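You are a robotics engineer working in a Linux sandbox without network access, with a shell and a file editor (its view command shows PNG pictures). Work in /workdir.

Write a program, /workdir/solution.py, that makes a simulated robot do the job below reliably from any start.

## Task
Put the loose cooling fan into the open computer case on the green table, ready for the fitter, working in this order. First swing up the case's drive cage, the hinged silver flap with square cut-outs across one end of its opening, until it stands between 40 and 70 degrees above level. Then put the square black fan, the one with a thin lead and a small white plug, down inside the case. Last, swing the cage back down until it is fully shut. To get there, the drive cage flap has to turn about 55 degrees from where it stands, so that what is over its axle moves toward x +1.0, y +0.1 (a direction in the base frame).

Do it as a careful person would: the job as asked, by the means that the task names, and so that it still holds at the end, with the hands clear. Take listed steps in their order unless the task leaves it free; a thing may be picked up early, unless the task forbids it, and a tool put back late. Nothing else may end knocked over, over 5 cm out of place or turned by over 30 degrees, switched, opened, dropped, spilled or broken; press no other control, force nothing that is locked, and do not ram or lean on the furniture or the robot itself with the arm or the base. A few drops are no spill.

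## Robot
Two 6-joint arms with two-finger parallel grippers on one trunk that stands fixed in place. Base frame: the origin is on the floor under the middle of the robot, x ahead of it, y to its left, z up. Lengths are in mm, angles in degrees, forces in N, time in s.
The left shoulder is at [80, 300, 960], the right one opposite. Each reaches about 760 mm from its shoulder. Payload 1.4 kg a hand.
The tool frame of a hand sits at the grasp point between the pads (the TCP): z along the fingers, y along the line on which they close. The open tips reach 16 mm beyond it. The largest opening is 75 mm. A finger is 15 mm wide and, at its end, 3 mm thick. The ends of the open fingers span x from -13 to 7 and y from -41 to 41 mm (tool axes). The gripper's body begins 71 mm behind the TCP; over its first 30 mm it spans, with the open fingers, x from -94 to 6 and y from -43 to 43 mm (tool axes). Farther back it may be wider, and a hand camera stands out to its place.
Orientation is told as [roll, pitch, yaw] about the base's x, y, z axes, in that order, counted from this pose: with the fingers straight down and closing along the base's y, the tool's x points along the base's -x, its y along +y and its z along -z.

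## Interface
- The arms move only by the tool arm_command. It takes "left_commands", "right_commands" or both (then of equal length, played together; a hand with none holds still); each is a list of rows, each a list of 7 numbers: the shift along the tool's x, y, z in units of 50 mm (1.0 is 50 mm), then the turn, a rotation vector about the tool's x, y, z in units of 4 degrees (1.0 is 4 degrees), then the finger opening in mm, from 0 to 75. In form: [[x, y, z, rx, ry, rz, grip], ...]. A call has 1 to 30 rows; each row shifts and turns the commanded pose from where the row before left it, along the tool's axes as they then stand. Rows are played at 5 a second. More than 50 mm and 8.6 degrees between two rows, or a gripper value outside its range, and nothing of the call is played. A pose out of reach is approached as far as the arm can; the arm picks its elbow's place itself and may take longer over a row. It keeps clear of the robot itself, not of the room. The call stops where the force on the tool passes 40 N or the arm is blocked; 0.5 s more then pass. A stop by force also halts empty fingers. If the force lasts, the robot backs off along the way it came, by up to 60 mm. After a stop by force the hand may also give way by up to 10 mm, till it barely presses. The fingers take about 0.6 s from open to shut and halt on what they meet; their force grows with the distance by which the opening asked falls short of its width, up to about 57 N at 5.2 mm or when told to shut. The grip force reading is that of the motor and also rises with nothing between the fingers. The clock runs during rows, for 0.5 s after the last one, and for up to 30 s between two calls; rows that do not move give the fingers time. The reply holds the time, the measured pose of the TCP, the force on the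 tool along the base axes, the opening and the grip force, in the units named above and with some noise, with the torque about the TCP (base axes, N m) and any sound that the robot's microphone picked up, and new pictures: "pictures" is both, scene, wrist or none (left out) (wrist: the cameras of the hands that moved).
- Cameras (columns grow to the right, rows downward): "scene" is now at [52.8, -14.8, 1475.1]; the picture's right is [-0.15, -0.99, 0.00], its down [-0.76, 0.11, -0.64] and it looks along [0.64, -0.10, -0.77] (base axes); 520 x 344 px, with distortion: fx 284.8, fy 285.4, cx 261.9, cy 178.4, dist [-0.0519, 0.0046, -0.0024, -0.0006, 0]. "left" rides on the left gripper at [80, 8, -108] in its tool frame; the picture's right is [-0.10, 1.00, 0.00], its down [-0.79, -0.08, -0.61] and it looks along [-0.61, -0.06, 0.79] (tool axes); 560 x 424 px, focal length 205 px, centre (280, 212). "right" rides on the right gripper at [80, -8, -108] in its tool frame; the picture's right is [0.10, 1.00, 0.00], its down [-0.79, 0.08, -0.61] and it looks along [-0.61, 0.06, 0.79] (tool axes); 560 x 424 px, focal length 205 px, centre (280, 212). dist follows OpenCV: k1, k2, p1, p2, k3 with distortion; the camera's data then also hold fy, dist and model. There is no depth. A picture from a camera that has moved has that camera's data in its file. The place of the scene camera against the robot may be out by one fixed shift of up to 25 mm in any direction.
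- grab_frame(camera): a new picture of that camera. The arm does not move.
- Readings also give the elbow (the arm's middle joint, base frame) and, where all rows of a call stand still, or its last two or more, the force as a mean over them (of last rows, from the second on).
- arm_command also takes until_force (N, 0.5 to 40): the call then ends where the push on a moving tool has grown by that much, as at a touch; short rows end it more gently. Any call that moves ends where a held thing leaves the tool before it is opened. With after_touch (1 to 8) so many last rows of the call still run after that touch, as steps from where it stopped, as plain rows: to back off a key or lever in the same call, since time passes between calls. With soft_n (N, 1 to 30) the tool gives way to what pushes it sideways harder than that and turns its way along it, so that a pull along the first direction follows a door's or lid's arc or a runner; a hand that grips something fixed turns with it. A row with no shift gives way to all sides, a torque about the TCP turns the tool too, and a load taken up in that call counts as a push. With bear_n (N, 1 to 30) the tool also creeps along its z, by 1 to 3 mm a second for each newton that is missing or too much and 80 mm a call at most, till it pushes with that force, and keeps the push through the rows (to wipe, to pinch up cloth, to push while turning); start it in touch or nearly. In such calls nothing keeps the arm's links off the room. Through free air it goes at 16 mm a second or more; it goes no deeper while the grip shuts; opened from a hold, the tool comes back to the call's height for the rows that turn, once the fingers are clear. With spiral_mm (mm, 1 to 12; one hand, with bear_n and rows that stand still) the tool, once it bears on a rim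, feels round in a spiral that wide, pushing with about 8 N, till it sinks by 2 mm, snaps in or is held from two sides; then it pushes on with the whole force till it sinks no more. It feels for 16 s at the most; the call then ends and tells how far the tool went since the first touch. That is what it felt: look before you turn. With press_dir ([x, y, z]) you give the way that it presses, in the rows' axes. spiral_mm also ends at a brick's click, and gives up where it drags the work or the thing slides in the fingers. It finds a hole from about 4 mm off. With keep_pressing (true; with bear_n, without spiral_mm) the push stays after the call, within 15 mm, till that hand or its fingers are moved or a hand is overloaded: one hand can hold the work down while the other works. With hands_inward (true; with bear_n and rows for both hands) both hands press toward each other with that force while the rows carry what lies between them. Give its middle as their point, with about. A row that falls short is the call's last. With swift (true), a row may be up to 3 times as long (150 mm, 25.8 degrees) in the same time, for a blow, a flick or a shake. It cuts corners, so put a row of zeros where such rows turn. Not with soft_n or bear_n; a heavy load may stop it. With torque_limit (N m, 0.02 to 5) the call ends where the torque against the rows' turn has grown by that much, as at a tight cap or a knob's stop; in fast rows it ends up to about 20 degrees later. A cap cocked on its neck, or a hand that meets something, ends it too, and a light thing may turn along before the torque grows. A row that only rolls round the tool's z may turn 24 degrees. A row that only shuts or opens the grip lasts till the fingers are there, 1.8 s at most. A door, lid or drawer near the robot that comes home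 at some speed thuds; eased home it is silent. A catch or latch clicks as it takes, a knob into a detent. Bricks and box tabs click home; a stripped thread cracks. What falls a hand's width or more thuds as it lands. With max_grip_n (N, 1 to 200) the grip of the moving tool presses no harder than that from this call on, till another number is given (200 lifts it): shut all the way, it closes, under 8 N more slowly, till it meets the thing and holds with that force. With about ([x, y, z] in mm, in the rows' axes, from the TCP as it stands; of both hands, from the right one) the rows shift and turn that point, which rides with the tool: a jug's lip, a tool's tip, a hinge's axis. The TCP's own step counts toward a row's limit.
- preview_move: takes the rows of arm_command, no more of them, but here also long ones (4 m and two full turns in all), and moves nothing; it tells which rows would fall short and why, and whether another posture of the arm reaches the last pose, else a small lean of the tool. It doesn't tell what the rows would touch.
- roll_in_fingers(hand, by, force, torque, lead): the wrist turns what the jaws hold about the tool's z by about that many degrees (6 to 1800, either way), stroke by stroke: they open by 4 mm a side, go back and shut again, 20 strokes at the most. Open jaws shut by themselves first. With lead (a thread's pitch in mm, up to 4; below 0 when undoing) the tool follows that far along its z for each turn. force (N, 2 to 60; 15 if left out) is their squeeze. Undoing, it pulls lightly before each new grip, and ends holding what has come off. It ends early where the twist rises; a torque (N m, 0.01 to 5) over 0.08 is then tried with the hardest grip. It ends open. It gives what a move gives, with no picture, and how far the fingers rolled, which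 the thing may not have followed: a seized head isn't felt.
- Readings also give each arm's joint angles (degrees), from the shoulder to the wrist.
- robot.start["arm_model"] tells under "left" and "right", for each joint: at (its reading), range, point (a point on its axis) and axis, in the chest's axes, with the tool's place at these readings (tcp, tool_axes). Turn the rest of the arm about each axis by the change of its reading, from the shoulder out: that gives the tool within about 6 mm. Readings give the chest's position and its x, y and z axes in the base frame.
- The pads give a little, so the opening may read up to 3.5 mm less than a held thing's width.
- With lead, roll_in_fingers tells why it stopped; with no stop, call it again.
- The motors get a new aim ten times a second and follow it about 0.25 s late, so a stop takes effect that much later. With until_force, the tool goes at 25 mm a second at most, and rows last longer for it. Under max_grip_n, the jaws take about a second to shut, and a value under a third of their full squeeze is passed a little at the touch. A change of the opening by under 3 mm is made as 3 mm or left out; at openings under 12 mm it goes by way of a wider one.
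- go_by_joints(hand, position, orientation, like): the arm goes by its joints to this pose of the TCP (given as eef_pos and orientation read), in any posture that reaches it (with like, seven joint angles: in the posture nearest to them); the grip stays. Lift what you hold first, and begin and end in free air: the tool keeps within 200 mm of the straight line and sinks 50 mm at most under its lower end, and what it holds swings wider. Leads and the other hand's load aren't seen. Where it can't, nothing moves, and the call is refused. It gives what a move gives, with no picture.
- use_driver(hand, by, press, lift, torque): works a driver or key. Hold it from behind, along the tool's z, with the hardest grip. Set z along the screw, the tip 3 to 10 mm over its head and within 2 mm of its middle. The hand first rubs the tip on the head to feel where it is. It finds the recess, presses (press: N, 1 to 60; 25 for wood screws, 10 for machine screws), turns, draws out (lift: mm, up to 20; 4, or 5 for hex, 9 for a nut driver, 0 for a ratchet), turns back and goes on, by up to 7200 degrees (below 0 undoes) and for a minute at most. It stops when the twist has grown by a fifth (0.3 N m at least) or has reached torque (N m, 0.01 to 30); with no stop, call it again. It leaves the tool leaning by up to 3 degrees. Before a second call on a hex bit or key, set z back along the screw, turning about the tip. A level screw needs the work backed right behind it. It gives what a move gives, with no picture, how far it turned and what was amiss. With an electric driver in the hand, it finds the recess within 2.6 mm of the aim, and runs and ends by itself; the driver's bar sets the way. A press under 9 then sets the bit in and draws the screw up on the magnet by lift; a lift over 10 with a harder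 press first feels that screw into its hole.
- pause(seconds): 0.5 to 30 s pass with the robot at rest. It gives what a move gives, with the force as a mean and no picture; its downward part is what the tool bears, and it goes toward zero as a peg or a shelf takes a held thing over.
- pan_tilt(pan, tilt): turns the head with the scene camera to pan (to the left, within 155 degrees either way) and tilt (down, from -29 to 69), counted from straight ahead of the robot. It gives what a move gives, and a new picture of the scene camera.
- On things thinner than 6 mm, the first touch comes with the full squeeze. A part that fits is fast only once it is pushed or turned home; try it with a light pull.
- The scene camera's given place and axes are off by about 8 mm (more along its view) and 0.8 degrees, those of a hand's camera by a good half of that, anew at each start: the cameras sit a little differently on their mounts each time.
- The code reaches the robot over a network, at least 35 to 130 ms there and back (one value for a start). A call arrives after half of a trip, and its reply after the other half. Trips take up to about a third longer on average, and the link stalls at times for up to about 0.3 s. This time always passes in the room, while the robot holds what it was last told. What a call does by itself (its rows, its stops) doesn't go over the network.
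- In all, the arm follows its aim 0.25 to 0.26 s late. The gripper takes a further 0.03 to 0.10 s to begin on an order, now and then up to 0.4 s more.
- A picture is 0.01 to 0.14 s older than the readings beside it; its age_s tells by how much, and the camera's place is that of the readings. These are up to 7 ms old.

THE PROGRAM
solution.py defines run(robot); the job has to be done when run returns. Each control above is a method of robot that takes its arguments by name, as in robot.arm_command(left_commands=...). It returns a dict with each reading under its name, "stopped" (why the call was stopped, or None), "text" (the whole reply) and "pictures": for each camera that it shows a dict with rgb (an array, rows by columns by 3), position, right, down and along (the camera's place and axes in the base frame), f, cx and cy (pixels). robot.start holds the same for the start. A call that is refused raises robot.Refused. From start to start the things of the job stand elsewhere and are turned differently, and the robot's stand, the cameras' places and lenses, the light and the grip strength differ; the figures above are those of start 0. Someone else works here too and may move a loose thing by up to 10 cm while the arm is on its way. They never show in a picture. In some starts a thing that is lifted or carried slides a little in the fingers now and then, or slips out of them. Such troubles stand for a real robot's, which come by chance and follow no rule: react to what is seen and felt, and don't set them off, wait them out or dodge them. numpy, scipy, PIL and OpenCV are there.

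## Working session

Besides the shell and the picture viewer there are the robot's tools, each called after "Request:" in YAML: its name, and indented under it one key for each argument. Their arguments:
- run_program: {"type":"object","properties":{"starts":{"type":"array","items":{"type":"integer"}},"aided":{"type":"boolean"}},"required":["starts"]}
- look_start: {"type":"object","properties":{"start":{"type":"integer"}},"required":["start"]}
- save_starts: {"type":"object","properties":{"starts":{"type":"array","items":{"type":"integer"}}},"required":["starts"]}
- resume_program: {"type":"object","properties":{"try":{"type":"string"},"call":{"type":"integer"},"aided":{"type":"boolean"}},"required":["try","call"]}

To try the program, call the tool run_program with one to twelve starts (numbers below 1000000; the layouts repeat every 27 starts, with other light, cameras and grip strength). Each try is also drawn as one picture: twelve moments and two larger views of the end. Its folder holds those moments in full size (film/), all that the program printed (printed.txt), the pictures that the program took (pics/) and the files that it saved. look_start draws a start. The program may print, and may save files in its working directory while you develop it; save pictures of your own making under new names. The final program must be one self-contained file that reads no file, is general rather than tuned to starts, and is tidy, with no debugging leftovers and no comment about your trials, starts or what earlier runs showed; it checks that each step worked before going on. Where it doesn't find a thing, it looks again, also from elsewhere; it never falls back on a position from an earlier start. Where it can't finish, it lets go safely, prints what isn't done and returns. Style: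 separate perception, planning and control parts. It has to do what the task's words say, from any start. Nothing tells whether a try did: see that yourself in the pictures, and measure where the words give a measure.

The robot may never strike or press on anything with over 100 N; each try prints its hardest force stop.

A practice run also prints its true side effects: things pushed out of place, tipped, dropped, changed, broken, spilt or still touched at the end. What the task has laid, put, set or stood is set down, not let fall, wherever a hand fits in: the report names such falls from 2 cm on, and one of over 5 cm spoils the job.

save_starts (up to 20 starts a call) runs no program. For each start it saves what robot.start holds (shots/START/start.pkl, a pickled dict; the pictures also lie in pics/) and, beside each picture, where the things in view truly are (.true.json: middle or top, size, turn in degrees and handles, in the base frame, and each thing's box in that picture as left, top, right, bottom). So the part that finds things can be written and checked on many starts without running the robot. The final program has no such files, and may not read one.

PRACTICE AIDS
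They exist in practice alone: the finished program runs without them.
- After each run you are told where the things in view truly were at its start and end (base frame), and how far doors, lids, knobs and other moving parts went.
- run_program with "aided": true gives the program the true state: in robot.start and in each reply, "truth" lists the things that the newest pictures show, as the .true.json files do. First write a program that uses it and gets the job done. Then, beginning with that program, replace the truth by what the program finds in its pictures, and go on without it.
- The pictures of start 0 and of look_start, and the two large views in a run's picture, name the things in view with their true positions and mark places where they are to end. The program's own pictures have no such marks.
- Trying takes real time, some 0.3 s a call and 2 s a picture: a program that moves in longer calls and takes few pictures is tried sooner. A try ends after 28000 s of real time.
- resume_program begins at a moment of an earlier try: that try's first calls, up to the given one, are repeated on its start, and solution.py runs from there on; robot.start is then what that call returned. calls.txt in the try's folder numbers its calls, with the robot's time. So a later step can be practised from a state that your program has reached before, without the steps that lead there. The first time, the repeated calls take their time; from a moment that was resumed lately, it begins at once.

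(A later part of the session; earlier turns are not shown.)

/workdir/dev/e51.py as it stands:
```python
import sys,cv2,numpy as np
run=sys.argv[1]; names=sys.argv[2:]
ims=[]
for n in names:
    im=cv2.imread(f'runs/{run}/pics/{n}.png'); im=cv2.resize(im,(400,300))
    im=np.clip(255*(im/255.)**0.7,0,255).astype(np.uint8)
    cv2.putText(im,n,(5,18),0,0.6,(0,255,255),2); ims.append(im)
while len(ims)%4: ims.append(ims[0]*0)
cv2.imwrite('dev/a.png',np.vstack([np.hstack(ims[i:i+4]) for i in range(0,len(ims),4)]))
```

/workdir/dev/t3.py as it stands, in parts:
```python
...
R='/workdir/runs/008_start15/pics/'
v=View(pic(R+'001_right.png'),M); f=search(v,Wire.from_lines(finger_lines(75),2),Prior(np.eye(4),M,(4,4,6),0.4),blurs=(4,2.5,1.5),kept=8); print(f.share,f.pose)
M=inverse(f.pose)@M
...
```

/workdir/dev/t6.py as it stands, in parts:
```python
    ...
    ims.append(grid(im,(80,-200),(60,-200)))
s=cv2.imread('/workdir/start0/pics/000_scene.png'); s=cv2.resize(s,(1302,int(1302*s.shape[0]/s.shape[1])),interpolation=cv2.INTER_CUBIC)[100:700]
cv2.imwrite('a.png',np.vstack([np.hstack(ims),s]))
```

Request:
run_program:
  starts: [130,131,132,133,134,135,136,137,138,139,140,141]

```text
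start 130: the program ran to its end; ended at 325 s after 166 calls; force stops 0; side effects: none; picture: runs/058_start130/film.png
truly, at the start (base frame, mm): drive cage flap middle [759.0, 53.0, 932.0], turned to -0.0 degrees (shut 0.0, open 95.0); case fan middle [526.0, -285.0, 792.0], turned 95.0 degrees; computer case middle [668.0, 71.0, 860.0], turned -89.0 degrees; fan rotor middle [526.0, -285.0, 794.0], turned to -0.0 degrees (shut 0.0, open 360.0); fan plug middle [570.0, -354.0, 783.0], turned 180.0 degrees; power supply fan rotor middle [499.0, 189.0, 883.0], turned to 0.0 degrees (shut 0.0, open 360.0); fan lead middle [605.0, -306.0, 782.0]; kitchen scale tare button middle [544.0, 315.0, 799.0], slid to -0.0 (shut 0.0, open 2.0); card slot cover middle [497.0, -42.0, 841.0], turned -89.0 degrees; kitchen scale middle [630.0, 370.0, 789.0], turned -90.0 degrees; processor fan rotor middle [597.0, 49.0, 844.0], turned to -0.0 degrees (shut 0.0, open 360.0); pass stamp middle [780.0, -280.0, 815.0], turned -100.0 degrees; top blue drawer cabinet drawer middle [628.0, -140.0, 537.0], slid to 0.0 (shut 0.0, open 315.0); low-profile memory module middle [670.0, 51.0, 805.0], turned -89.0 degrees
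truly, at the end (base frame, mm): drive cage flap middle [759.0, 53.0, 932.0], turned to -0.0 degrees (shut 0.0, open 95.0); case fan middle [559.0, -72.0, 830.0], turned -92.0 degrees; computer case middle [668.0, 71.0, 860.0], turned -89.0 degrees; power supply fan rotor middle [499.0, 189.0, 883.0], turned to 0.0 degrees (shut 0.0, open 360.0); kitchen scale middle [630.0, 370.0, 789.0], turned -90.0 degrees
truly, parts that move: drive cage flap turns from 0 (shut) to 95 (open) degrees: -0 at the start, -0 to 54 on the way, -0 at the end; fan rotor turns from 0 (shut) to 360 (open) degrees: -0 at the start, -23.1 to 669.3 on the way, 669.3 at the end; power supply fan rotor turns from 0 (shut) to 360 (open) degrees: 0 at the start, 0 to 0 on the way, 0 at the end; kitchen scale tare button slides from 0 (shut) to 2 (open) mm: -0 at the start, -0 to -0 on the way, -0 at the end; processor fan rotor turns from 0 (shut) to 360 (open) degrees: -0 at the start, -0 to -0 on the way, -0 at the end; top blue drawer cabinet drawer slides from 0 (shut) to 315 (open) mm: 0 at the start, 0 to 0 on the way, 0 at the end; top grey drawer cabinet drawer slides from 0 (shut) to 315 (open) mm: 0 at the start, 0 to 0 on the way, 0 at the end; second blue drawer cabinet drawer slides from 0 (shut) to 315 (open) mm: 0 at the start, 0 to 0 on the way, 0 at the end

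start 131: the program ran to its end; ended at 318 s after 169 calls; force stops 0; side effects: none; picture: runs/058_start131/film.png
truly, at the start (base frame, mm): drive cage flap middle [757.0, 94.0, 932.0], turned to -0.0 degrees (shut 0.0, open 95.0); case fan middle [677.0, -320.0, 792.0], turned -159.0 degrees; computer case middle [667.0, 115.0, 860.0], turned -90.0 degrees; fan plug middle [570.0, -304.0, 783.0], turned 180.0 degrees; power supply fan rotor middle [501.0, 237.0, 883.0], turned to 0.0 degrees (shut 0.0, open 360.0); fan lead middle [623.0, -242.0, 781.0]; kitchen scale tare button middle [544.0, 365.0, 799.0], slid to -0.0 (shut 0.0, open 2.0); fan rotor middle [677.0, -320.0, 794.0], turned to -0.0 degrees (shut 0.0, open 360.0); card slot cover middle [493.0, 6.0, 841.0], turned -90.0 degrees; kitchen scale middle [630.0, 420.0, 789.0], turned -90.0 degrees; processor fan rotor middle [596.0, 94.0, 844.0], turned to -0.0 degrees (shut 0.0, open 360.0); dust brush middle [777.0, -410.0, 786.0], turned -180.0 degrees; pass stamp middle [780.0, -230.0, 815.0], turned -100.0 degrees; low-profile memory module middle [669.0, 95.0, 805.0], turned -90.0 degrees; top grey drawer cabinet drawer middle [628.0, -430.0, 537.0], slid to 0.0 (shut 0.0, open 315.0)
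truly, at the end (base frame, mm): drive cage flap middle [757.0, 94.0, 932.0], turned to -0.0 degrees (shut 0.0, open 95.0); case fan middle [563.0, 31.0, 840.0], turned 174.0 degrees; computer case middle [667.0, 115.0, 860.0], turned -90.0 degrees; power supply fan rotor middle [501.0, 237.0, 883.0], turned to 0.0 degrees (shut 0.0, open 360.0); kitchen scale tare button middle [544.0, 365.0, 799.0], slid to -0.0 (shut 0.0, open 2.0); kitchen scale middle [630.0, 420.0, 789.0], turned -90.0 degrees
truly, parts that move: drive cage flap turns from 0 (shut) to 95 (open) degrees: -0 at the start, -0 to 56 on the way, -0 at the end; power supply fan rotor turns from 0 (shut) to 360 (open) degrees: 0 at the start, 0 to 0 on the way, 0 at the end; kitchen scale tare button slides from 0 (shut) to 2 (open) mm: -0 at the start, -0 to -0 on the way, -0 at the end; fan rotor turns from 0 (shut) to 360 (open) degrees: -0 at the start, -15.2 to 55 on the way, 46 at the end; processor fan rotor turns from 0 (shut) to 360 (open) degrees: -0 at the start, -0 to -0 on the way, 0 at the end; top grey drawer cabinet drawer slides from 0 (shut) to 315 (open) mm: 0 at the start, 0 to 0 on the way, 0 at the end; top blue drawer cabinet drawer slides from 0 (shut) to 315 (open) mm: 0 at the start, 0 to 0 on the way, 0 at the end; second blue drawer cabinet drawer slides from 0 (shut) to 315 (open) mm: 0 at the start, 0 to 0 on the way, 0 at the end

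start 132: the program ran to its end; ended at 389 s after 198 calls; force stops 0; side effects: none; picture: runs/058_start132/film.png
truly, at the start (base frame, mm): drive cage flap middle [770.0, 144.0, 932.0], turned to -0.0 degrees (shut 0.0, open 95.0); case fan middle [630.0, -125.0, 792.0], turned 68.0 degrees; computer case middle [681.0, 169.0, 860.0], turned -93.0 degrees; power supply fan rotor middle [521.0, 299.0, 883.0], turned to 0.0 degrees (shut 0.0, open 360.0); fan plug middle [620.0, -254.0, 782.0], turned 180.0 degrees; card slot cover middle [503.0, 68.0, 841.0], turned -93.0 degrees; processor fan rotor middle [609.0, 152.0, 844.0], turned to -0.0 degrees (shut 0.0, open 360.0); fan rotor middle [630.0, -125.0, 794.0], turned to -0.0 degrees (shut 0.0, open 360.0); fan lead middle [677.0, -204.0, 782.0]; low-profile memory module middle [682.0, 149.0, 805.0], turned -93.0 degrees; kitchen scale middle [680.0, 470.0, 789.0], turned -90.0 degrees; dust brush middle [827.0, -360.0, 786.0], turned -180.0 degrees
truly, at the end (base frame, mm): drive cage flap middle [770.0, 144.0, 932.0], turned to -0.0 degrees (shut 0.0, open 95.0); case fan middle [584.0, 92.0, 839.0], turned 87.0 degrees; computer case middle [681.0, 169.0, 860.0], turned -93.0 degrees; power supply fan rotor middle [521.0, 299.0, 883.0], turned to -0.0 degrees (shut 0.0, open 360.0)
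truly, parts that move: drive cage flap turns from 0 (shut) to 95 (open) degrees: -0 at the start, -0 to 52.9 on the way, -0 at the end; power supply fan rotor turns from 0 (shut) to 360 (open) degrees: 0 at the start, 0 to 0 on the way, -0 at the end; processor fan rotor turns from 0 (shut) to 360 (open) degrees: -0 at the start, -0 to -0 on the way, -0 at the end; fan rotor turns from 0 (shut) to 360 (open) degrees: -0 at the start, -60.3 to 9.6 on the way, -60.3 at the end; kitchen scale tare button slides from 0 (shut) to 2 (open) mm: -0 at the start, -0 to -0 on the way, -0 at the end; top blue drawer cabinet drawer slides from 0 (shut) to 315 (open) mm: 0 at the start, 0 to 0 on the way, 0 at the end; top grey drawer cabinet drawer slides from 0 (shut) to 315 (open) mm: 0 at the start, 0 to 0 on the way, 0 at the end; second blue drawer cabinet drawer slides from 0 (shut) to 315 (open) mm: 0 at the start, 0 to 0 on the way, 0 at the end

start 133: the program ran to its end; ended at 384 s after 202 calls; force stops 0; side effects: none; picture: runs/058_start133/film.png
truly, at the start (base frame, mm): drive cage flap middle [725.0, 61.0, 932.0], turned to -0.0 degrees (shut 0.0, open 95.0); case fan middle [539.0, -208.0, 792.0], turned 143.0 degrees; computer case middle [635.0, 82.0, 860.0], turned -90.0 degrees; fan plug middle [520.0, -304.0, 783.0], turned 180.0 degrees; power supply fan rotor middle [469.0, 204.0, 883.0], turned to 0.0 degrees (shut 0.0, open 360.0); fan rotor middle [539.0, -208.0, 794.0], turned to -0.0 degrees (shut 0.0, open 360.0); kitchen scale tare button middle [494.0, 365.0, 799.0], slid to -0.0 (shut 0.0, open 2.0); fan lead middle [582.0, -229.0, 781.0]; card slot cover middle [462.0, -28.0, 841.0], turned -90.0 degrees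; kitchen scale middle [580.0, 420.0, 789.0], turned -90.0 degrees; pass stamp middle [730.0, -230.0, 815.0], turned -100.0 degrees; dust brush middle [727.0, -410.0, 786.0], turned -180.0 degrees; processor fan rotor middle [564.0, 61.0, 844.0], turned to -0.0 degrees (shut 0.0, open 360.0); top grey drawer cabinet drawer middle [578.0, -430.0, 537.0], slid to 0.0 (shut 0.0, open 315.0); low-profile memory module middle [637.0, 62.0, 805.0], turned -90.0 degrees; graphics card middle [742.0, -542.0, 787.0], turned -180.0 degrees
truly, at the end (base frame, mm): drive cage flap middle [725.0, 61.0, 932.0], turned to -0.0 degrees (shut 0.0, open 95.0); case fan middle [518.0, -57.0, 829.0], turned -176.0 degrees; computer case middle [635.0, 81.0, 860.0], turned -90.0 degrees; power supply fan rotor middle [469.0, 204.0, 883.0], turned to 0.0 degrees (shut 0.0, open 360.0); kitchen scale middle [580.0, 420.0, 789.0], turned -90.0 degrees; dust brush middle [727.0, -410.0, 786.0], turned -180.0 degrees
truly, parts that move: drive cage flap turns from 0 (shut) to 95 (open) degrees: -0 at the start, -0 to 56.3 on the way, -0 at the end; power supply fan rotor turns from 0 (shut) to 360 (open) degrees: 0 at the start, 0 to 0 on the way, 0 at the end; fan rotor turns from 0 (shut) to 360 (open) degrees: -0 at the start, -14.1 to 98.9 on the way, 92.4 at the end; kitchen scale tare button slides from 0 (shut) to 2 (open) mm: -0 at the start, -0 to -0 on the way, -0 at the end; processor fan rotor turns from 0 (shut) to 360 (open) degrees: -0 at the start, -0 to -0 on the way, -0 at the end; top grey drawer cabinet drawer slides from 0 (shut) to 315 (open) mm: 0 at the start, 0 to 0 on the way, 0 at the end; top blue drawer cabinet drawer slides from 0 (shut) to 315 (open)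 mm: 0 at the start, 0 to 0 on the way, 0 at the end; second blue drawer cabinet drawer slides from 0 (shut) to 315 (open) mm: 0 at the start, 0 to 0 on the way, 0 at the end

start 134: the program ran to its end; ended at 380 s after 203 calls; force stops 0; side effects: none; picture: runs/058_start134/film.png
truly, at the start (base frame, mm): drive cage flap middle [725.0, 111.0, 932.0], turned to -0.0 degrees (shut 0.0, open 95.0); case fan middle [589.0, -122.0, 792.0], turned 74.0 degrees; computer case middle [635.0, 132.0, 860.0], turned -90.0 degrees; fan plug middle [520.0, -254.0, 783.0], turned -180.0 degrees; power supply fan rotor middle [469.0, 254.0, 883.0], turned to 0.0 degrees (shut 0.0, open 360.0); fan lead middle [589.0, -199.0, 781.0]; fan rotor middle [589.0, -122.0, 794.0], turned to -0.0 degrees (shut 0.0, open 360.0); card slot cover middle [462.0, 22.0, 841.0], turned -90.0 degrees; processor fan rotor middle [564.0, 111.0, 844.0], turned to -0.0 degrees (shut 0.0, open 360.0); kitchen scale middle [580.0, 470.0, 789.0], turned -90.0 degrees; dust brush middle [727.0, -360.0, 786.0], turned -180.0 degrees; pass stamp middle [730.0, -180.0, 815.0], turned -100.0 degrees; low-profile memory module middle [637.0, 112.0, 805.0], turned -90.0 degrees; top grey drawer cabinet drawer middle [578.0, -380.0, 537.0], slid to 0.0 (shut 0.0, open 315.0); graphics card middle [742.0, -492.0, 787.0], turned -180.0 degrees
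truly, at the end (base frame, mm): drive cage flap middle [725.0, 111.0, 932.0], turned to -0.0 degrees (shut 0.0, open 95.0); case fan middle [521.0, 22.0, 844.0], turned -151.0 degrees; computer case middle [635.0, 132.0, 860.0], turned -90.0 degrees; power supply fan rotor middle [469.0, 254.0, 883.0], turned to 0.0 degrees (shut 0.0, open 360.0); kitchen scale tare button middle [494.0, 415.0, 799.0], slid to -0.0 (shut 0.0, open 2.0); kitchen scale middle [580.0, 470.0, 789.0], turned -90.0 degrees; dust brush middle [727.0, -360.0, 786.0], turned -180.0 degrees; graphics card middle [742.0, -492.0, 787.0], turned -180.0 degrees
truly, parts that move: drive cage flap turns from 0 (shut) to 95 (open) degrees: -0 at the start, -0 to 55.3 on the way, -0 at the end; power supply fan rotor turns from 0 (shut) to 360 (open) degrees: 0 at the start, 0 to 0 on the way, 0 at the end; fan rotor turns from 0 (shut) to 360 (open) degrees: -0 at the start, -57.3 to 16.9 on the way, -36.8 at the end; processor fan rotor turns from 0 (shut) to 360 (open) degrees: -0 at the start, -0 to -0 on the way, -0 at the end; top grey drawer cabinet drawer slides from 0 (shut) to 315 (open) mm: 0 at the start, 0 to 0 on the way, 0 at the end; kitchen scale tare button slides from 0 (shut) to 2 (open) mm: -0 at the start, -0 to -0 on the way, -0 at the end; top blue drawer cabinet drawer slides from 0 (shut) to 315 (open) mm: 0 at the start, 0 to 0 on the way, 0 at the end; second blue drawer cabinet drawer slides from 0 (shut) to 315 (open) mm: 0 at the start, 0 to 0 on the way, 0 at the end

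start 135: the program ran to its end; ended at 325 s after 167 calls; force stops 0; side effects: none; picture: runs/058_start135/film.png
truly, at the start (base frame, mm): drive cage flap middle [749.0, 35.0, 932.0], turned to -0.0 degrees (shut 0.0, open 95.0); case fan middle [552.0, -289.0, 792.0], turned 179.0 degrees; computer case middle [657.0, 42.0, 860.0], turned -82.0 degrees; kitchen scale tare button middle [544.0, 315.0, 799.0], slid to -0.0 (shut 0.0, open 2.0); fan rotor middle [552.0, -289.0, 794.0], turned to -1.8 degrees (shut 0.0, open 360.0); power supply fan rotor middle [475.0, 138.0, 883.0], turned to 0.0 degrees (shut 0.0, open 360.0); fan plug middle [569.0, -354.0, 783.0], turned 178.0 degrees; fan lead middle [591.0, -271.0, 794.0]; card slot cover middle [501.0, -92.0, 841.0], turned -82.0 degrees; kitchen scale middle [630.0, 370.0, 789.0], turned -90.0 degrees; processor fan rotor middle [590.0, 11.0, 844.0], turned to -0.0 degrees (shut 0.0, open 360.0); pass stamp middle [780.0, -280.0, 815.0], turned -100.0 degrees; low-profile memory module middle [662.0, 22.0, 805.0], turned -82.0 degrees; dust brush middle [777.0, -460.0, 786.0], turned -180.0 degrees; top blue drawer cabinet drawer middle [628.0, -140.0, 537.0], slid to 0.0 (shut 0.0, open 315.0)
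truly, at the end (base frame, mm): drive cage flap middle [749.0, 35.0, 932.0], turned to -0.0 degrees (shut 0.0, open 95.0); case fan middle [555.0, -56.0, 839.0], turned -178.0 degrees; computer case middle [657.0, 42.0, 860.0], turned -82.0 degrees; kitchen scale tare button middle [544.0, 315.0, 799.0], slid to -0.0 (shut 0.0, open 2.0); card slot cover middle [501.0, -92.0, 841.0], turned -82.0 degrees; power supply fan rotor middle [475.0, 138.0, 883.0], turned to 0.0 degrees (shut 0.0, open 360.0); kitchen scale middle [630.0, 370.0, 789.0], turned -90.0 degrees
truly, parts that move: drive cage flap turns from 0 (shut) to 95 (open) degrees: -0 at the start, -0 to 55.8 on the way, -0 at the end; kitchen scale tare button slides from 0 (shut) to 2 (open) mm: -0 at the start, -0 to -0 on the way, -0 at the end; fan rotor turns from 0 (shut) to 360 (open) degrees: -1.8 at the start, -26 to -0.4 on the way, -0.4 at the end; power supply fan rotor turns from 0 (shut) to 360 (open) degrees: 0 at the start, 0 to 0 on the way, 0 at the end; processor fan rotor turns from 0 (shut) to 360 (open) degrees: -0 at the start, -0 to -0 on the way, 0 at the end; top blue drawer cabinet drawer slides from 0 (shut) to 315 (open) mm: 0 at the start, 0 to 0 on the way, 0 at the end; top grey drawer cabinet drawer slides from 0 (shut) to 315 (open) mm: 0 at the start, 0 to 0 on the way, 0 at the end; second blue drawer cabinet drawer slides from 0 (shut) to 315 (open) mm: 0 at the start, 0 to 0 on the way, 0 at the end

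start 136: the program ran to its end; ended at 314 s after 164 calls; force stops 0; side effects: none; picture: runs/058_start136/film.png
truly, at the start (base frame, mm): drive cage flap middle [747.0, 86.0, 932.0], turned to -0.0 degrees (shut 0.0, open 95.0); case fan middle [535.0, -217.0, 792.0], turned -17.0 degrees; computer case middle [656.0, 99.0, 860.0], turned -86.0 degrees; fan lead middle [528.0, -287.0, 781.0]; fan rotor middle [535.0, -217.0, 794.0], turned to -0.0 degrees (shut 0.0, open 360.0); power supply fan rotor middle [481.0, 209.0, 883.0], turned to 0.0 degrees (shut 0.0, open 360.0); fan plug middle [570.0, -303.0, 783.0], turned 180.0 degrees; kitchen scale tare button middle [544.0, 365.0, 799.0], slid to -0.0 (shut 0.0, open 2.0); card slot cover middle [491.0, -23.0, 841.0], turned -86.0 degrees; kitchen scale middle [630.0, 420.0, 789.0], turned -90.0 degrees; processor fan rotor middle [587.0, 73.0, 844.0], turned to -0.0 degrees (shut 0.0, open 360.0); pass stamp middle [780.0, -230.0, 815.0], turned -100.0 degrees; dust brush middle [777.0, -410.0, 786.0], turned -180.0 degrees; low-profile memory module middle [659.0, 79.0, 805.0], turned -86.0 degrees; top grey drawer cabinet drawer middle [628.0, -430.0, 537.0], slid to 0.0 (shut 0.0, open 315.0)
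truly, at the end (base frame, mm): drive cage flap middle [747.0, 86.0, 932.0], turned to -0.0 degrees (shut 0.0, open 95.0); case fan middle [546.0, -17.0, 843.0], turned 174.0 degrees; computer case middle [656.0, 99.0, 860.0], turned -86.0 degrees; power supply fan rotor middle [481.0, 209.0, 883.0], turned to 0.0 degrees (shut 0.0, open 360.0); kitchen scale tare button middle [544.0, 365.0, 799.0], slid to -0.0 (shut 0.0, open 2.0); kitchen scale middle [630.0, 420.0, 789.0], turned -90.0 degrees
truly, parts that move: drive cage flap turns from 0 (shut) to 95 (open) degrees: -0 at the start, -0 to 53.5 on the way, -0 at the end; fan rotor turns from 0 (shut) to 360 (open) degrees: -0 at the start, -21.2 to 149.5 on the way, 145 at the end; power supply fan rotor turns from 0 (shut) to 360 (open) degrees: 0 at the start, 0 to 0 on the way, 0 at the end; kitchen scale tare button slides from 0 (shut) to 2 (open) mm: -0 at the start, -0 to -0 on the way, -0 at the end; processor fan rotor turns from 0 (shut) to 360 (open) degrees: -0 at the start, -0 to -0 on the way, 0 at the end; top grey drawer cabinet drawer slides from 0 (shut) to 315 (open) mm: 0 at the start, 0 to 0 on the way, 0 at the end; top blue drawer cabinet drawer slides from 0 (shut) to 315 (open) mm: 0 at the start, 0 to 0 on the way, 0 at the end; second blue drawer cabinet drawer slides from 0 (shut) to 315 (open) mm: 0 at the start, 0 to 0 on the way, 0 at the end

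start 137: the program ran to its end; ended at 328 s after 173 calls; force stops 0; side effects: none; picture: runs/058_start137/film.png
truly, at the start (base frame, mm): drive cage flap middle [613.0, 296.0, 932.0], turned to -0.0 degrees (shut 0.0, open 95.0); case fan middle [564.0, -46.0, 792.0], turned -151.0 degrees; computer case middle [522.0, 309.0, 860.0], turned -85.0 degrees; processor fan rotor middle [453.0, 283.0, 844.0], turned to -0.0 degrees (shut 0.0, open 360.0); card slot cover middle [358.0, 186.0, 841.0], turned -85.0 degrees; low-profile memory module middle [525.0, 289.0, 805.0], turned -85.0 degrees; fan plug middle [470.0, -104.0, 783.0], turned -180.0 degrees; dust brush middle [677.0, -210.0, 786.0], turned -180.0 degrees; graphics card middle [692.0, -342.0, 787.0], turned -180.0 degrees; fan rotor middle [564.0, -46.0, 794.0], turned to -0.0 degrees (shut 0.0, open 360.0); fan lead middle [502.0, -14.0, 781.0]; top grey drawer cabinet drawer middle [528.0, -230.0, 537.0], slid to 0.0 (shut 0.0, open 315.0); pass stamp middle [680.0, -30.0, 815.0], turned -100.0 degrees; top blue drawer cabinet drawer middle [528.0, 110.0, 537.0], slid to 0.0 (shut 0.0, open 315.0)
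truly, at the end (base frame, mm): drive cage flap middle [613.0, 296.0, 932.0], turned to -0.0 degrees (shut 0.0, open 95.0); case fan middle [415.0, 220.0, 839.0], turned 178.0 degrees; computer case middle [522.0, 309.0, 860.0], turned -85.0 degrees; power supply fan rotor middle [347.0, 417.0, 883.0], turned to -0.0 degrees (shut 0.0, open 360.0); processor fan rotor middle [453.0, 283.0, 844.0], turned to 0.0 degrees (shut 0.0, open 360.0); fan lead middle [393.0, 229.0, 854.0]; fan rotor middle [414.0, 218.0, 839.0], turned to 4.3 degrees (shut 0.0, open 360.0); card slot cover middle [358.0, 186.0, 841.0], turned -85.0 degrees; low-profile memory module middle [526.0, 289.0, 805.0], turned -85.0 degrees; kitchen scale middle [530.0, 620.0, 789.0], turned -90.0 degrees; graphics card middle [692.0, -342.0, 787.0], turned -180.0 degrees
truly, parts that move: drive cage flap turns from 0 (shut) to 95 (open) degrees: -0 at the start, -0 to 58.2 on the way, -0 at the end; processor fan rotor turns from 0 (shut) to 360 (open) degrees: -0 at the start, -0 to -0 on the way, 0 at the end; fan rotor turns from 0 (shut) to 360 (open) degrees: -0 at the start, -11.4 to 4.3 on the way, 4.3 at the end; top grey drawer cabinet drawer slides from 0 (shut) to 315 (open) mm: 0 at the start, 0 to 0 on the way, 0 at the end; top blue drawer cabinet drawer slides from 0 (shut) to 315 (open) mm: 0 at the start, 0 to 0 on the way, 0 at the end; power supply fan rotor turns from 0 (shut) to 360 (open) degrees: 0 at the start, 0 to 0 on the way, -0 at the end; kitchen scale tare button slides from 0 (shut) to 2 (open) mm: -0 at the start, -0 to -0 on the way, -0 at the end; second blue drawer cabinet drawer slides from 0 (shut) to 315 (open) mm: 0 at the start, 0 to 0 on the way, 0 at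 the end

start 138: the program ran to its end; ended at 396 s after 201 calls; force stops 0; side effects: none; picture: runs/058_start138/film.png
truly, at the start (base frame, mm): drive cage flap middle [775.0, 61.0, 932.0], turned to -0.0 degrees (shut 0.0, open 95.0); case fan middle [597.0, -178.0, 794.0], turned 169.0 degrees; computer case middle [685.0, 82.0, 860.0], turned -90.0 degrees; power supply fan rotor middle [519.0, 204.0, 883.0], turned to 0.0 degrees (shut 0.0, open 360.0); fan plug middle [570.0, -303.0, 782.0], turned 180.0 degrees; fan lead middle [591.0, -209.0, 783.0]; fan rotor middle [596.0, -178.0, 796.0], turned to 0.0 degrees (shut 0.0, open 360.0); kitchen scale middle [630.0, 420.0, 789.0], turned -90.0 degrees; card slot cover middle [512.0, -28.0, 841.0], turned -90.0 degrees; processor fan rotor middle [614.0, 61.0, 844.0], turned to -0.0 degrees (shut 0.0, open 360.0); low-profile memory module middle [687.0, 62.0, 805.0], turned -90.0 degrees; pass stamp middle [780.0, -230.0, 815.0], turned -100.0 degrees; dust brush middle [777.0, -410.0, 786.0], turned -180.0 degrees; top grey drawer cabinet drawer middle [628.0, -430.0, 537.0], slid to 0.0 (shut 0.0, open 315.0)
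truly, at the end (base frame, mm): drive cage flap middle [775.0, 61.0, 932.0], turned to -0.0 degrees (shut 0.0, open 95.0); case fan middle [584.0, -20.0, 843.0], turned 179.0 degrees; computer case middle [685.0, 82.0, 860.0], turned -90.0 degrees; kitchen scale tare button middle [544.0, 365.0, 799.0], slid to -0.0 (shut 0.0, open 2.0); power supply fan rotor middle [519.0, 204.0, 883.0], turned to -0.0 degrees (shut 0.0, open 360.0); kitchen scale middle [630.0, 420.0, 789.0], turned -90.0 degrees
truly, parts that move: drive cage flap turns from 0 (shut) to 95 (open) degrees: -0 at the start, -0 to 59 on the way, -0 at the end; power supply fan rotor turns from 0 (shut) to 360 (open) degrees: 0 at the start, 0 to 0 on the way, -0 at the end; fan rotor turns from 0 (shut) to 360 (open) degrees: 0 at the start, 0 to 39.6 on the way, 26.9 at the end; processor fan rotor turns from 0 (shut) to 360 (open) degrees: -0 at the start, -0 to -0 on the way, 0 at the end; top grey drawer cabinet drawer slides from 0 (shut) to 315 (open) mm: 0 at the start, 0 to 0 on the way, 0 at the end; kitchen scale tare button slides from 0 (shut) to 2 (open) mm: -0 at the start, -0 to -0 on the way, -0 at the end; top blue drawer cabinet drawer slides from 0 (shut) to 315 (open) mm: 0 at the start, 0 to 0 on the way, 0 at the end

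start 139: the program ran to its end; ended at 326 s after 170 calls; force stops 0; side effects: none; picture: runs/058_start139/film.png
truly, at the start (base frame, mm): drive cage flap middle [735.0, 103.0, 932.0], turned to -0.0 degrees (shut 0.0, open 95.0); case fan middle [611.0, -174.0, 794.0], turned 124.0 degrees; computer case middle [645.0, 125.0, 860.0], turned -91.0 degrees; fan plug middle [520.0, -304.0, 782.0], turned 180.0 degrees; power supply fan rotor middle [481.0, 249.0, 883.0], turned to 0.0 degrees (shut 0.0, open 360.0); kitchen scale tare button middle [494.0, 365.0, 799.0], slid to -0.0 (shut 0.0, open 2.0); fan lead middle [593.0, -229.0, 782.0]; fan rotor middle [611.0, -174.0, 796.0], turned to 1.1 degrees (shut 0.0, open 360.0); kitchen scale middle [580.0, 420.0, 789.0], turned -90.0 degrees; card slot cover middle [470.0, 17.0, 841.0], turned -91.0 degrees; processor fan rotor middle [574.0, 105.0, 844.0], turned to -0.0 degrees (shut 0.0, open 360.0); dust brush middle [727.0, -410.0, 786.0], turned -180.0 degrees; pass stamp middle [730.0, -230.0, 815.0], turned -100.0 degrees; low-profile memory module middle [647.0, 105.0, 805.0], turned -91.0 degrees; top grey drawer cabinet drawer middle [578.0, -430.0, 537.0], slid to 0.0 (shut 0.0, open 315.0); graphics card middle [742.0, -542.0, 787.0], turned -180.0 degrees
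truly, at the end (base frame, mm): drive cage flap middle [735.0, 103.0, 932.0], turned to -0.0 degrees (shut 0.0, open 95.0); case fan middle [526.0, -12.0, 829.0], turned 89.0 degrees; computer case middle [645.0, 125.0, 860.0], turned -91.0 degrees; power supply fan rotor middle [481.0, 249.0, 883.0], turned to 0.0 degrees (shut 0.0, open 360.0); kitchen scale middle [580.0, 420.0, 789.0], turned -90.0 degrees; dust brush middle [727.0, -410.0, 786.0], turned -180.0 degrees
truly, parts that move: drive cage flap turns from 0 (shut) to 95 (open) degrees: -0 at the start, -0 to 52.9 on the way, -0 at the end; power supply fan rotor turns from 0 (shut) to 360 (open) degrees: 0 at the start, 0 to 0 on the way, 0 at the end; kitchen scale tare button slides from 0 (shut) to 2 (open) mm: -0 at the start, -0 to -0 on the way, -0 at the end; fan rotor turns from 0 (shut) to 360 (open) degrees: 1.1 at the start, 1.1 to 16.9 on the way, 16.9 at the end; processor fan rotor turns from 0 (shut) to 360 (open) degrees: -0 at the start, -0 to -0 on the way, -0 at the end; top grey drawer cabinet drawer slides from 0 (shut) to 315 (open) mm: 0 at the start, 0 to 0 on the way, 0 at the end; top blue drawer cabinet drawer slides from 0 (shut) to 315 (open) mm: 0 at the start, 0 to 0 on the way, 0 at the end; second blue drawer cabinet drawer slides from 0 (shut) to 315 (open) mm: 0 at the start, 0 to 0 on the way, 0 at the end

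start 140: the program ran to its end; ended at 323 s after 166 calls; force stops 0; side effects: none; picture: runs/058_start140/film.png
truly, at the start (base frame, mm): drive cage flap middle [775.0, 61.0, 932.0], turned to -0.0 degrees (shut 0.0, open 95.0); case fan middle [664.0, -275.0, 792.0], turned -43.0 degrees; computer case middle [685.0, 82.0, 860.0], turned -90.0 degrees; power supply fan rotor middle [519.0, 204.0, 883.0], turned to 0.0 degrees (shut 0.0, open 360.0); kitchen scale tare button middle [544.0, 365.0, 799.0], slid to -0.0 (shut 0.0, open 2.0); fan plug middle [570.0, -303.0, 782.0], turned -180.0 degrees; fan lead middle [577.0, -252.0, 790.0]; kitchen scale middle [630.0, 420.0, 789.0], turned -90.0 degrees; fan rotor middle [664.0, -275.0, 794.0], turned to -0.0 degrees (shut 0.0, open 360.0); card slot cover middle [512.0, -28.0, 841.0], turned -90.0 degrees; processor fan rotor middle [614.0, 61.0, 844.0], turned to -0.0 degrees (shut 0.0, open 360.0); low-profile memory module middle [687.0, 62.0, 805.0], turned -90.0 degrees; dust brush middle [777.0, -410.0, 786.0], turned -180.0 degrees; pass stamp middle [780.0, -230.0, 815.0], turned -100.0 degrees; top grey drawer cabinet drawer middle [628.0, -430.0, 537.0], slid to 0.0 (shut 0.0, open 315.0)
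truly, at the end (base frame, mm): drive cage flap middle [775.0, 61.0, 932.0], turned to -0.0 degrees (shut 0.0, open 95.0); case fan middle [579.0, -25.0, 843.0], turned 90.0 degrees; computer case middle [685.0, 81.0, 860.0], turned -90.0 degrees; kitchen scale tare button middle [544.0, 365.0, 799.0], slid to -0.0 (shut 0.0, open 2.0); power supply fan rotor middle [519.0, 203.0, 883.0], turned to 0.0 degrees (shut 0.0, open 360.0); kitchen scale middle [630.0, 420.0, 789.0], turned -90.0 degrees
truly, parts that move: drive cage flap turns from 0 (shut) to 95 (open) degrees: -0 at the start, -0 to 51.8 on the way, -0 at the end; power supply fan rotor turns from 0 (shut) to 360 (open) degrees: 0 at the start, 0 to 0 on the way, 0 at the end; kitchen scale tare button slides from 0 (shut) to 2 (open) mm: -0 at the start, -0 to -0 on the way, -0 at the end; fan rotor turns from 0 (shut) to 360 (open) degrees: -0 at the start, -14.8 to -0 on the way, -14.1 at the end; processor fan rotor turns from 0 (shut) to 360 (open) degrees: -0 at the start, -0 to -0 on the way, 0 at the end; top grey drawer cabinet drawer slides from 0 (shut) to 315 (open) mm: 0 at the start, 0 to 0 on the way, 0 at the end; top blue drawer cabinet drawer slides from 0 (shut) to 315 (open) mm: 0 at the start, 0 to 0 on the way, 0 at the end; second blue drawer cabinet drawer slides from 0 (shut) to 315 (open) mm: 0 at the start, 0 to 0 on the way, 0 at the end

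start 141: the program ran to its end; ended at 519 s after 252 calls; force stops 0; side effects: none; picture: runs/058_start141/film.png
truly, at the start (base frame, mm): drive cage flap middle [637.0, 272.0, 932.0], turned to -0.0 degrees (shut 0.0, open 95.0); case fan middle [579.0, 2.0, 794.0], turned 121.0 degrees; computer case middle [550.0, 303.0, 860.0], turned -97.0 degrees; processor fan rotor middle [477.0, 291.0, 844.0], turned to -0.0 degrees (shut 0.0, open 360.0); card slot cover middle [365.0, 216.0, 841.0], turned -97.0 degrees; power supply fan rotor middle [400.0, 444.0, 883.0], turned to 0.0 degrees (shut 0.0, open 360.0); low-profile memory module middle [550.0, 283.0, 805.0], turned -97.0 degrees; fan plug middle [470.0, -104.0, 782.0], turned 180.0 degrees; dust brush middle [677.0, -210.0, 786.0], turned -180.0 degrees; graphics card middle [692.0, -342.0, 787.0], turned -180.0 degrees; fan lead middle [554.0, -45.0, 782.0]; fan rotor middle [579.0, 2.0, 796.0], turned to 0.0 degrees (shut 0.0, open 360.0); top grey drawer cabinet drawer middle [528.0, -230.0, 537.0], slid to 0.0 (shut 0.0, open 315.0); pass stamp middle [680.0, -30.0, 815.0], turned -100.0 degrees; top blue drawer cabinet drawer middle [528.0, 110.0, 537.0], slid to 0.0 (shut 0.0, open 315.0)
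truly, at the end (base frame, mm): drive cage flap middle [637.0, 272.0, 932.0], turned to -0.0 degrees (shut 0.0, open 95.0); case fan middle [433.0, 189.0, 843.0], turned -13.0 degrees; computer case middle [550.0, 303.0, 860.0], turned -97.0 degrees; card slot cover middle [365.0, 216.0, 841.0], turned -97.0 degrees; processor fan rotor middle [477.0, 291.0, 844.0], turned to 6.6 degrees (shut 0.0, open 360.0); fan plug middle [504.0, 254.0, 862.0], turned 54.0 degrees; fan rotor middle [435.0, 188.0, 843.0], turned to -13.3 degrees (shut 0.0, open 360.0); kitchen scale middle [530.0, 620.0, 789.0], turned -90.0 degrees; fan lead middle [466.0, 213.0, 814.0]; graphics card middle [692.0, -342.0, 787.0], turned -180.0 degrees; low-profile memory module middle [550.0, 283.0, 805.0], turned -97.0 degrees; dust brush middle [677.0, -210.0, 786.0], turned -180.0 degrees
truly, parts that move: drive cage flap turns from 0 (shut) to 95 (open) degrees: -0 at the start, -0 to 56 on the way, -0 at the end; processor fan rotor turns from 0 (shut) to 360 (open) degrees: -0 at the start, -0 to 6.6 on the way, 6.6 at the end; power supply fan rotor turns from 0 (shut) to 360 (open) degrees: 0 at the start, 0 to 0 on the way, 0 at the end; fan rotor turns from 0 (shut) to 360 (open) degrees: 0 at the start, -21.7 to 1.5 on the way, -13.3 at the end; top grey drawer cabinet drawer slides from 0 (shut) to 315 (open) mm: 0 at the start, 0 to 0 on the way, 0 at the end; top blue drawer cabinet drawer slides from 0 (shut) to 315 (open) mm: 0 at the start, 0 to 0 on the way, 0 at the end; kitchen scale tare button slides from 0 (shut) to 2 (open) mm: -0 at the start, -0 to -0 on the way, -0 at the end; second blue drawer cabinet drawer slides from 0 (shut) to 315 (open) mm: 0 at the start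, 0 to 0 on the way, 0 at the end
```

```bash
cd /workdir/runs; for d in 056_start* 058_start*; do echo "$d [$(cat $d/printed.txt | head -3)] $(ls $d/pics | grep png | grep -v '^000' | sed 's/_left.png/L/; s/_right.png/R/; s/_scene.png/S/; s/^0*//' | tr '\n' ' ' | sed 's/^[^S]*S //')"; done; cd ..; python3 - <<'E'
import os,subprocess
n=[f[:-4] for f in sorted(os.listdir('runs/058_start141/pics')) if f.endswith('png') and not f.startswith('000')]
n=[x for x in n if int(x[:3])>45 and 'scene' not in x][:16]
subprocess.run(['python3','dev/e51.py','058_start141']+n)
E
```

```text
056_start118 [] 12L 15L 50L 53S 56R 60R 64R 91S 93R 98R 100R 124R 149R 153R 158R 162R 204L 208L 232L 
056_start119 [] 11L 14L 47L 51S 54R 58R 64R 89R 113L 116S 118R 121R 146R 150R 154R 159R 200L 204L 228L 
056_start120 [] 14L 17L 48L 51S 54R 59R 65R 87R 114R 119R 124R 128R 171L 175L 200L 
056_start121 [] 14L 17L 48L 51S 54R 60R 65R 88R 114R 118R 123R 128R 170L 174L 198L 
056_start122 [] 13L 16L 48L 51S 54R 59R 64R 96S 98R 104R 109R 141S 143R 147R 152R 172R 181S 183R 190R 193R 212R 236R 240R 245R 249R 289L 293L 316L 
056_start123 [] 13L 16L 47L 50S 53R 58R 61R 92S 94R 99R 101R 125R 149R 154R 158R 163R 209L 211S 213L 217L 241L 
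056_start124 [] 13L 16L 47L 50S 53R 57R 61R 85R 112R 117R 122R 126R 171L 175L 200L 
056_start125 [] 14L 17L 49L 52S 55R 59R 65R 89R 117R 121R 126R 131R 173L 177L 201L 
056_start126 [] 12L 15L 49L 52S 55R 59R 63R 87R 112R 117R 122R 126R 170L 174L 199L 
056_start127 [] 11L 14L 46L 49S 52R 59R 65R 92S 95R 100R 103R 127R 154R 158R 162R 167R 208L 212L 236L 
056_start128 [] 11L 14L 52L 55L 93L 96S 99R 103R 106R 133S 135R 139R 144R 167R 187L 189S 191R 194R 218R 222R 226R 231R 272L 276L 291L 306L 
056_start129 [] 11L 14L 46L 49S 52R 56R 61R 86R 114R 119R 124R 128R 172L 176L 201L 
058_start130 [] 13L 16L 48L 51S 54R 58R 64R 88R 113R 118R 123R 127R 170L 174L 198L 
058_start131 [] 11L 14L 46L 49S 52R 56R 62R 87R 114R 119R 124R 128R 171L 175L 200L 
058_start132 [] 13L 16L 48L 52S 55R 59R 63R 93S 95R 100R 103R 126R 151R 155R 160R 164R 206L 210L 234L 
058_start133 [] 13L 16L 47L 50S 53R 58R 62R 91S 93R 100R 106R 127R 152R 157R 161R 166R 208L 211L 236L 
058_start134 [] 11L 14L 45L 48S 51R 56R 60R 89S 91R 96R 101R 124R 150R 154R 159R 163R 209L 212L 237L 
058_start135 [] 11L 14L 46L 49S 52R 56R 62R 86R 112R 116R 121R 126R 169L 173L 198L 
058_start136 [] 13L 16L 47L 50S 53R 57R 63R 87R 112R 116R 121R 126R 168L 172L 196L 
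058_start137 [] 13L 16L 48L 51S 54R 59R 65R 88R 119R 124R 128R 133R 174L 178L 205L 
058_start138 [] 13L 16L 50L 53S 56R 60R 66R 94S 96R 101R 106R 128R 152R 156R 161R 165R 207L 211L 236L 
058_start139 [] 12L 15L 46L 49S 52R 57R 63R 88R 114R 119R 123R 128R 173L 177L 202L 
058_start140 [] 13L 16L 48L 51S 54R 58R 64R 89R 114R 119R 123R 128R 170L 174L 198L 
058_start141 [] 14L 17L 50L 54S 57R 64R 68R 92R 117R 122R 126R 131R 169L 172S 174R 177R 203R 207R 212R 216R 258L 264L 289L 
```

View /workdir/dev/a.png

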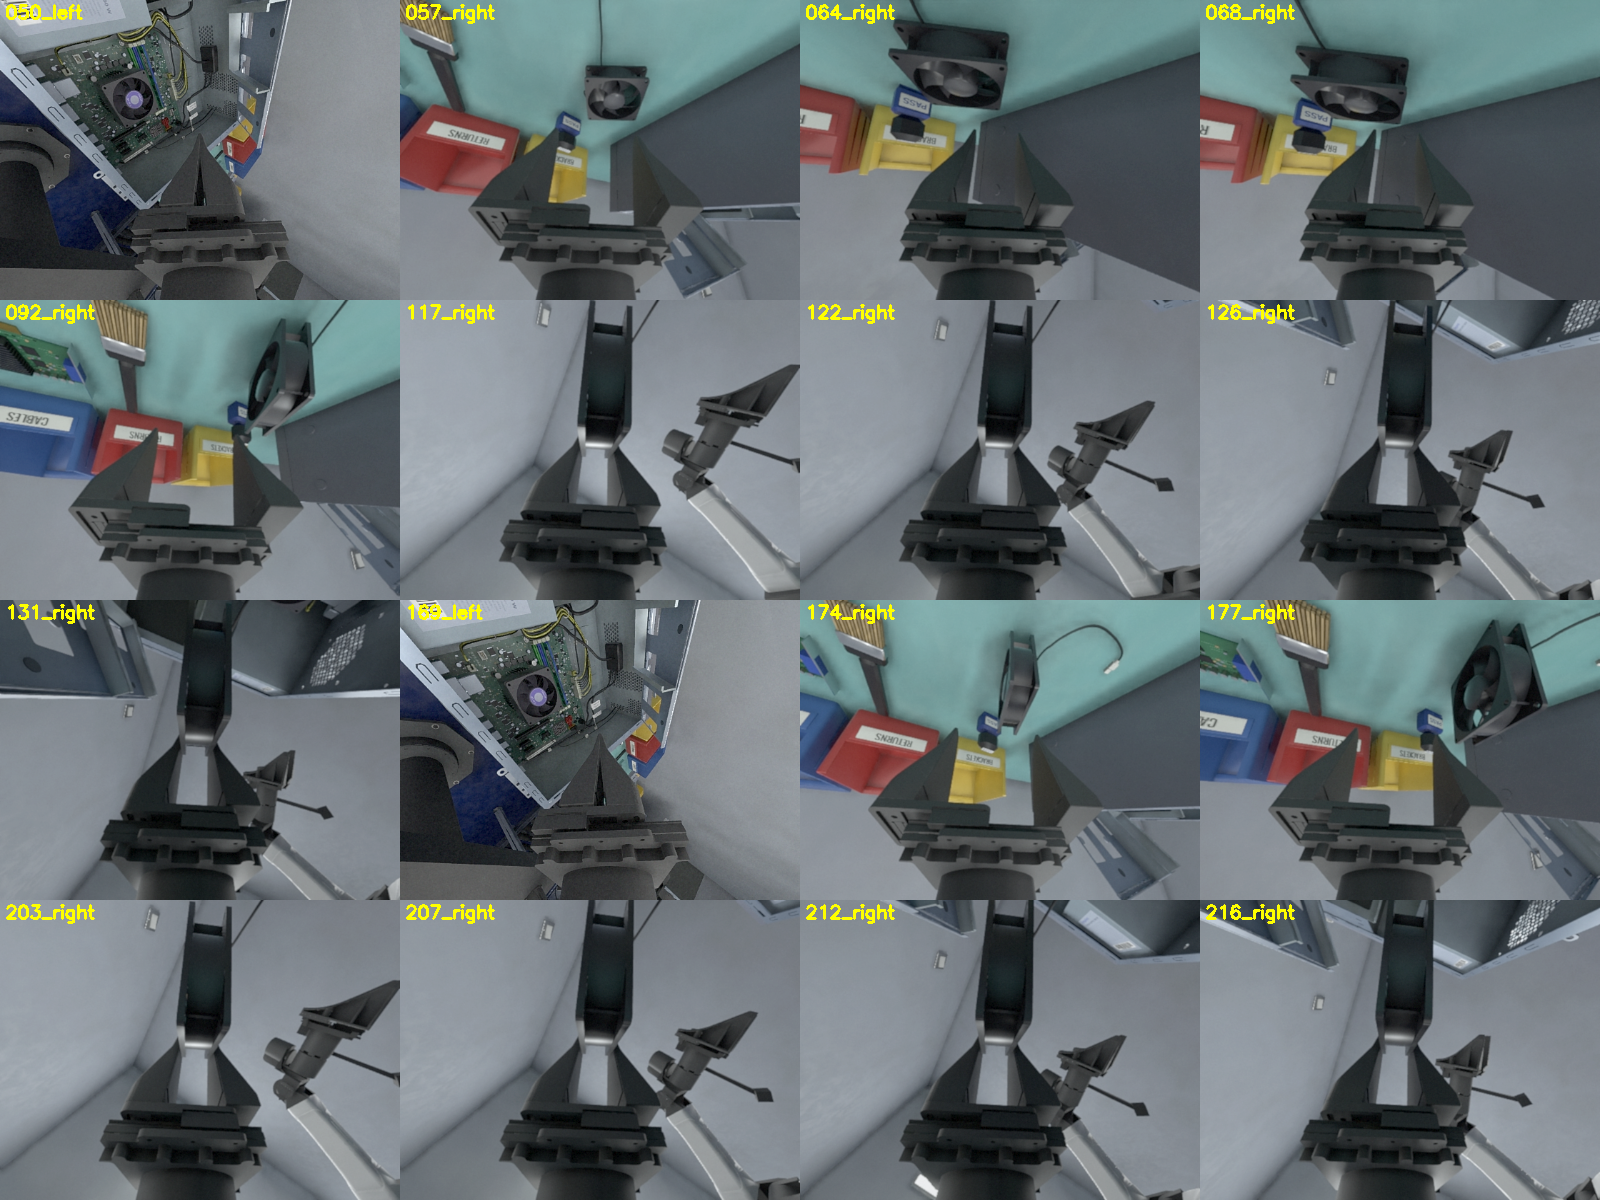

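```bash
cd /workdir/runs; for r in 047_* 054_*; do echo "== $r $(sed -n '/^way up/,/^down/p' $r/log.txt | grep 'case fit\|trim' | sed 's/ *case fit [0-9]* / | /; s/ *trim / t/; s/\]\[.*//' | tr '\n' ' ' | sed 's/  */ /g' | cut -c1-260)"; done; ls -d 0*start{2,6,17,29,33,44,56,60,110,114} 2>/dev/null
```

```text
== 047_start100  | 0.0 0 | 0.95 26 | 0.84 73 t[-1.3 -2.1 3.2] [651.7 163.3 772.8 | 0.74 194 t[-1.6 -2.3 3.1] [685.2 141.4 773.4 
== 047_start101  | 0.0 0 | 0.89 62 | 0.58 84 | 0.84 165 t[-0.7 0.7 -5.2] [687.7 84.1 785.4 
== 047_start102  | 0.71 200 t[ 0.9 -1. 0.7] [652.5 64.6 784. | 0.7 201 t[ 0.7 -1. 0.8] [653.2 64.5 784.3 | 0.94 66 | 0.95 92 t[ 0.1 1.5 -4. ] [652.2 70.1 791.9 | 0.87 127 t[ 0.4 1.7 -4. ] [652.1 68.3 791.2 | 0.91 178 t[ 0.5 1.9 -3.7] [652.1 69.6 790.2 
== 047_start103  | 0.0 0 | 0.92 80 t[ 0.5 1.3 -0.3] [667.2 72.1 791.2 | 0.87 117 t[ 0.6 1.7 -0.1] [669. 72.6 789.8 | 0.86 177 t[0.6 1.8 0.1] [670.4 74.4 789.4 
== 047_start104  | 0.94 35 | 0.91 80 t[ 0.2 0.5 -1.5] [673.3 114.4 789.3 | 0.82 107 t[ 1. 0.7 -1.5] [675.7 112. 787.8 | 0.82 168 t[ 1. 0.8 -1.4] [670.5 113.2 788.2 
== 047_start105  | 0.0 0 | 0.9 75 t[ 0.9 3. -3.8] [686.8 161. 795. | 0.92 86 t[ 0.7 2.3 -3.9] [676.9 172.1 796.6 | 0.9 179 t[ 1. 2.7 -3.7] [677.9 173.2 797.2 
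== 047_start106  | 0.89 60 | 0.9 86 t[ 2.1 0.5 -4.8] [638.2 78.4 781.8 | 0.81 124 t[ 1.6 -0.4 -5. ] [641. 77.9 785.2 | 0.78 183 t[ 1.5 -0.6 -4.6] [642.9 80.9 786.1 
== 047_start107  | 0.93 34 | 0.98 83 t[ 1.5 -1. -1.3] [638.4 130.3 779.7 | 0.83 112 t[ 1.7 -1.2 -1.5] [633.9 127.9 780.1 | 0.8 182 t[ 1.7 -1.3 -1.4] [640.5 130.2 781.5 
== 047_start108  | 0.97 63 | 0.89 64 | 0.83 125 t[ 0. 2.2 -2.6] [655.6 42.7 789.6 | 0.8 176 t[ 0.2 2.2 -2. ] [659.2 45.8 790. 
== 054_start109  | 0.9 63 | 0.88 78 t[ 2.9 3.6 -4.2] [649.3 97.7 794.9 | 0.78 117 t[ 1.8 3.3 -3.9] [653.8 102.2 795. | 0.76 174 t[ 1.6 3. -3.9] [658.5 104.1 794.7 
== 054_start110  | 0.0 0 | 0.97 29 | 0.94 79 t[ 0.1 -1.1 -0.8] [535.8 302.3 773.5 | 0.93 124 t[-0.5 -1.8 -1.5] [534.2 303.9 775.1 
== 054_start111  | 0.5 12 | 0.97 68 | 0.71 110 t[ 1.2 -1.2 -2. ] [681.8 76.4 777.1 | 0.8 187 t[ 1.7 -2. -1.9] [692.9 78. 778.5 
== 054_start112  | 0.97 56 | 0.85 85 t[ 3.5 3.6 -3.2] [637.6 121.2 795.8 | 0.74 111 t[ 2. 2.6 -3.3] [644.4 126.1 798.6 | 0.73 176 t[ 2.1 2.5 -3.1] [647.2 129.7 798. 
== 054_start113  | 0.0 0 | 0.96 64 | 0.85 98 t[ 0.6 0.8 -1.2] [690.2 80.7 786.9 | 0.82 172 t[ 0.3 1. -1.2] [688.4 82.2 786.3 
== 054_start114  | 0.0 0 | 0.0 0 | 0.84 141 t[-0.8 3. 2.8] [545.9 306.3 800.1 | 0.83 182 t[-2. 3.3 2.5] [543.4 307.8 799.5 
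== 054_start115  | 0.0 0 | 0.97 48 | 0.76 73 t[1.5 0.5 2.3] [685.3 96.7 773.9 | 0.67 172 t[-0.5 -0.7 2.1] [693.9 81.6 779.2 
== 054_start116  | 0.0 0 | 0.87 84 t[1.6 0.7 0.5] [679. 33.8 781.7 | 0.74 130 t[1.3 0.3 0.2] [681.5 32.7 782.5 | 0.71 183 t[1.2 0.1 0.4] [683.3 35.5 782.6 
== 054_start117  | 0.66 28 | 0.9 87 t[-3.1 -3.7 1.8] [653.1 77.2 768.3 | 0.78 113 t[-1.9 -2.7 2.3] [644.4 74.4 766.4 | 0.78 181 t[-2. -3.2 1.9] [644.4 75.9 769.4 
011_start6
012_start6
013_start6
014_start17
016_start17
016_start2
016_start6
018_start33
019_start56
022_start56
025_start56
031_start2
032_start17
032_start6
033_start2
034_start2
035_start2
054_start110
054_start114
055_start6
```

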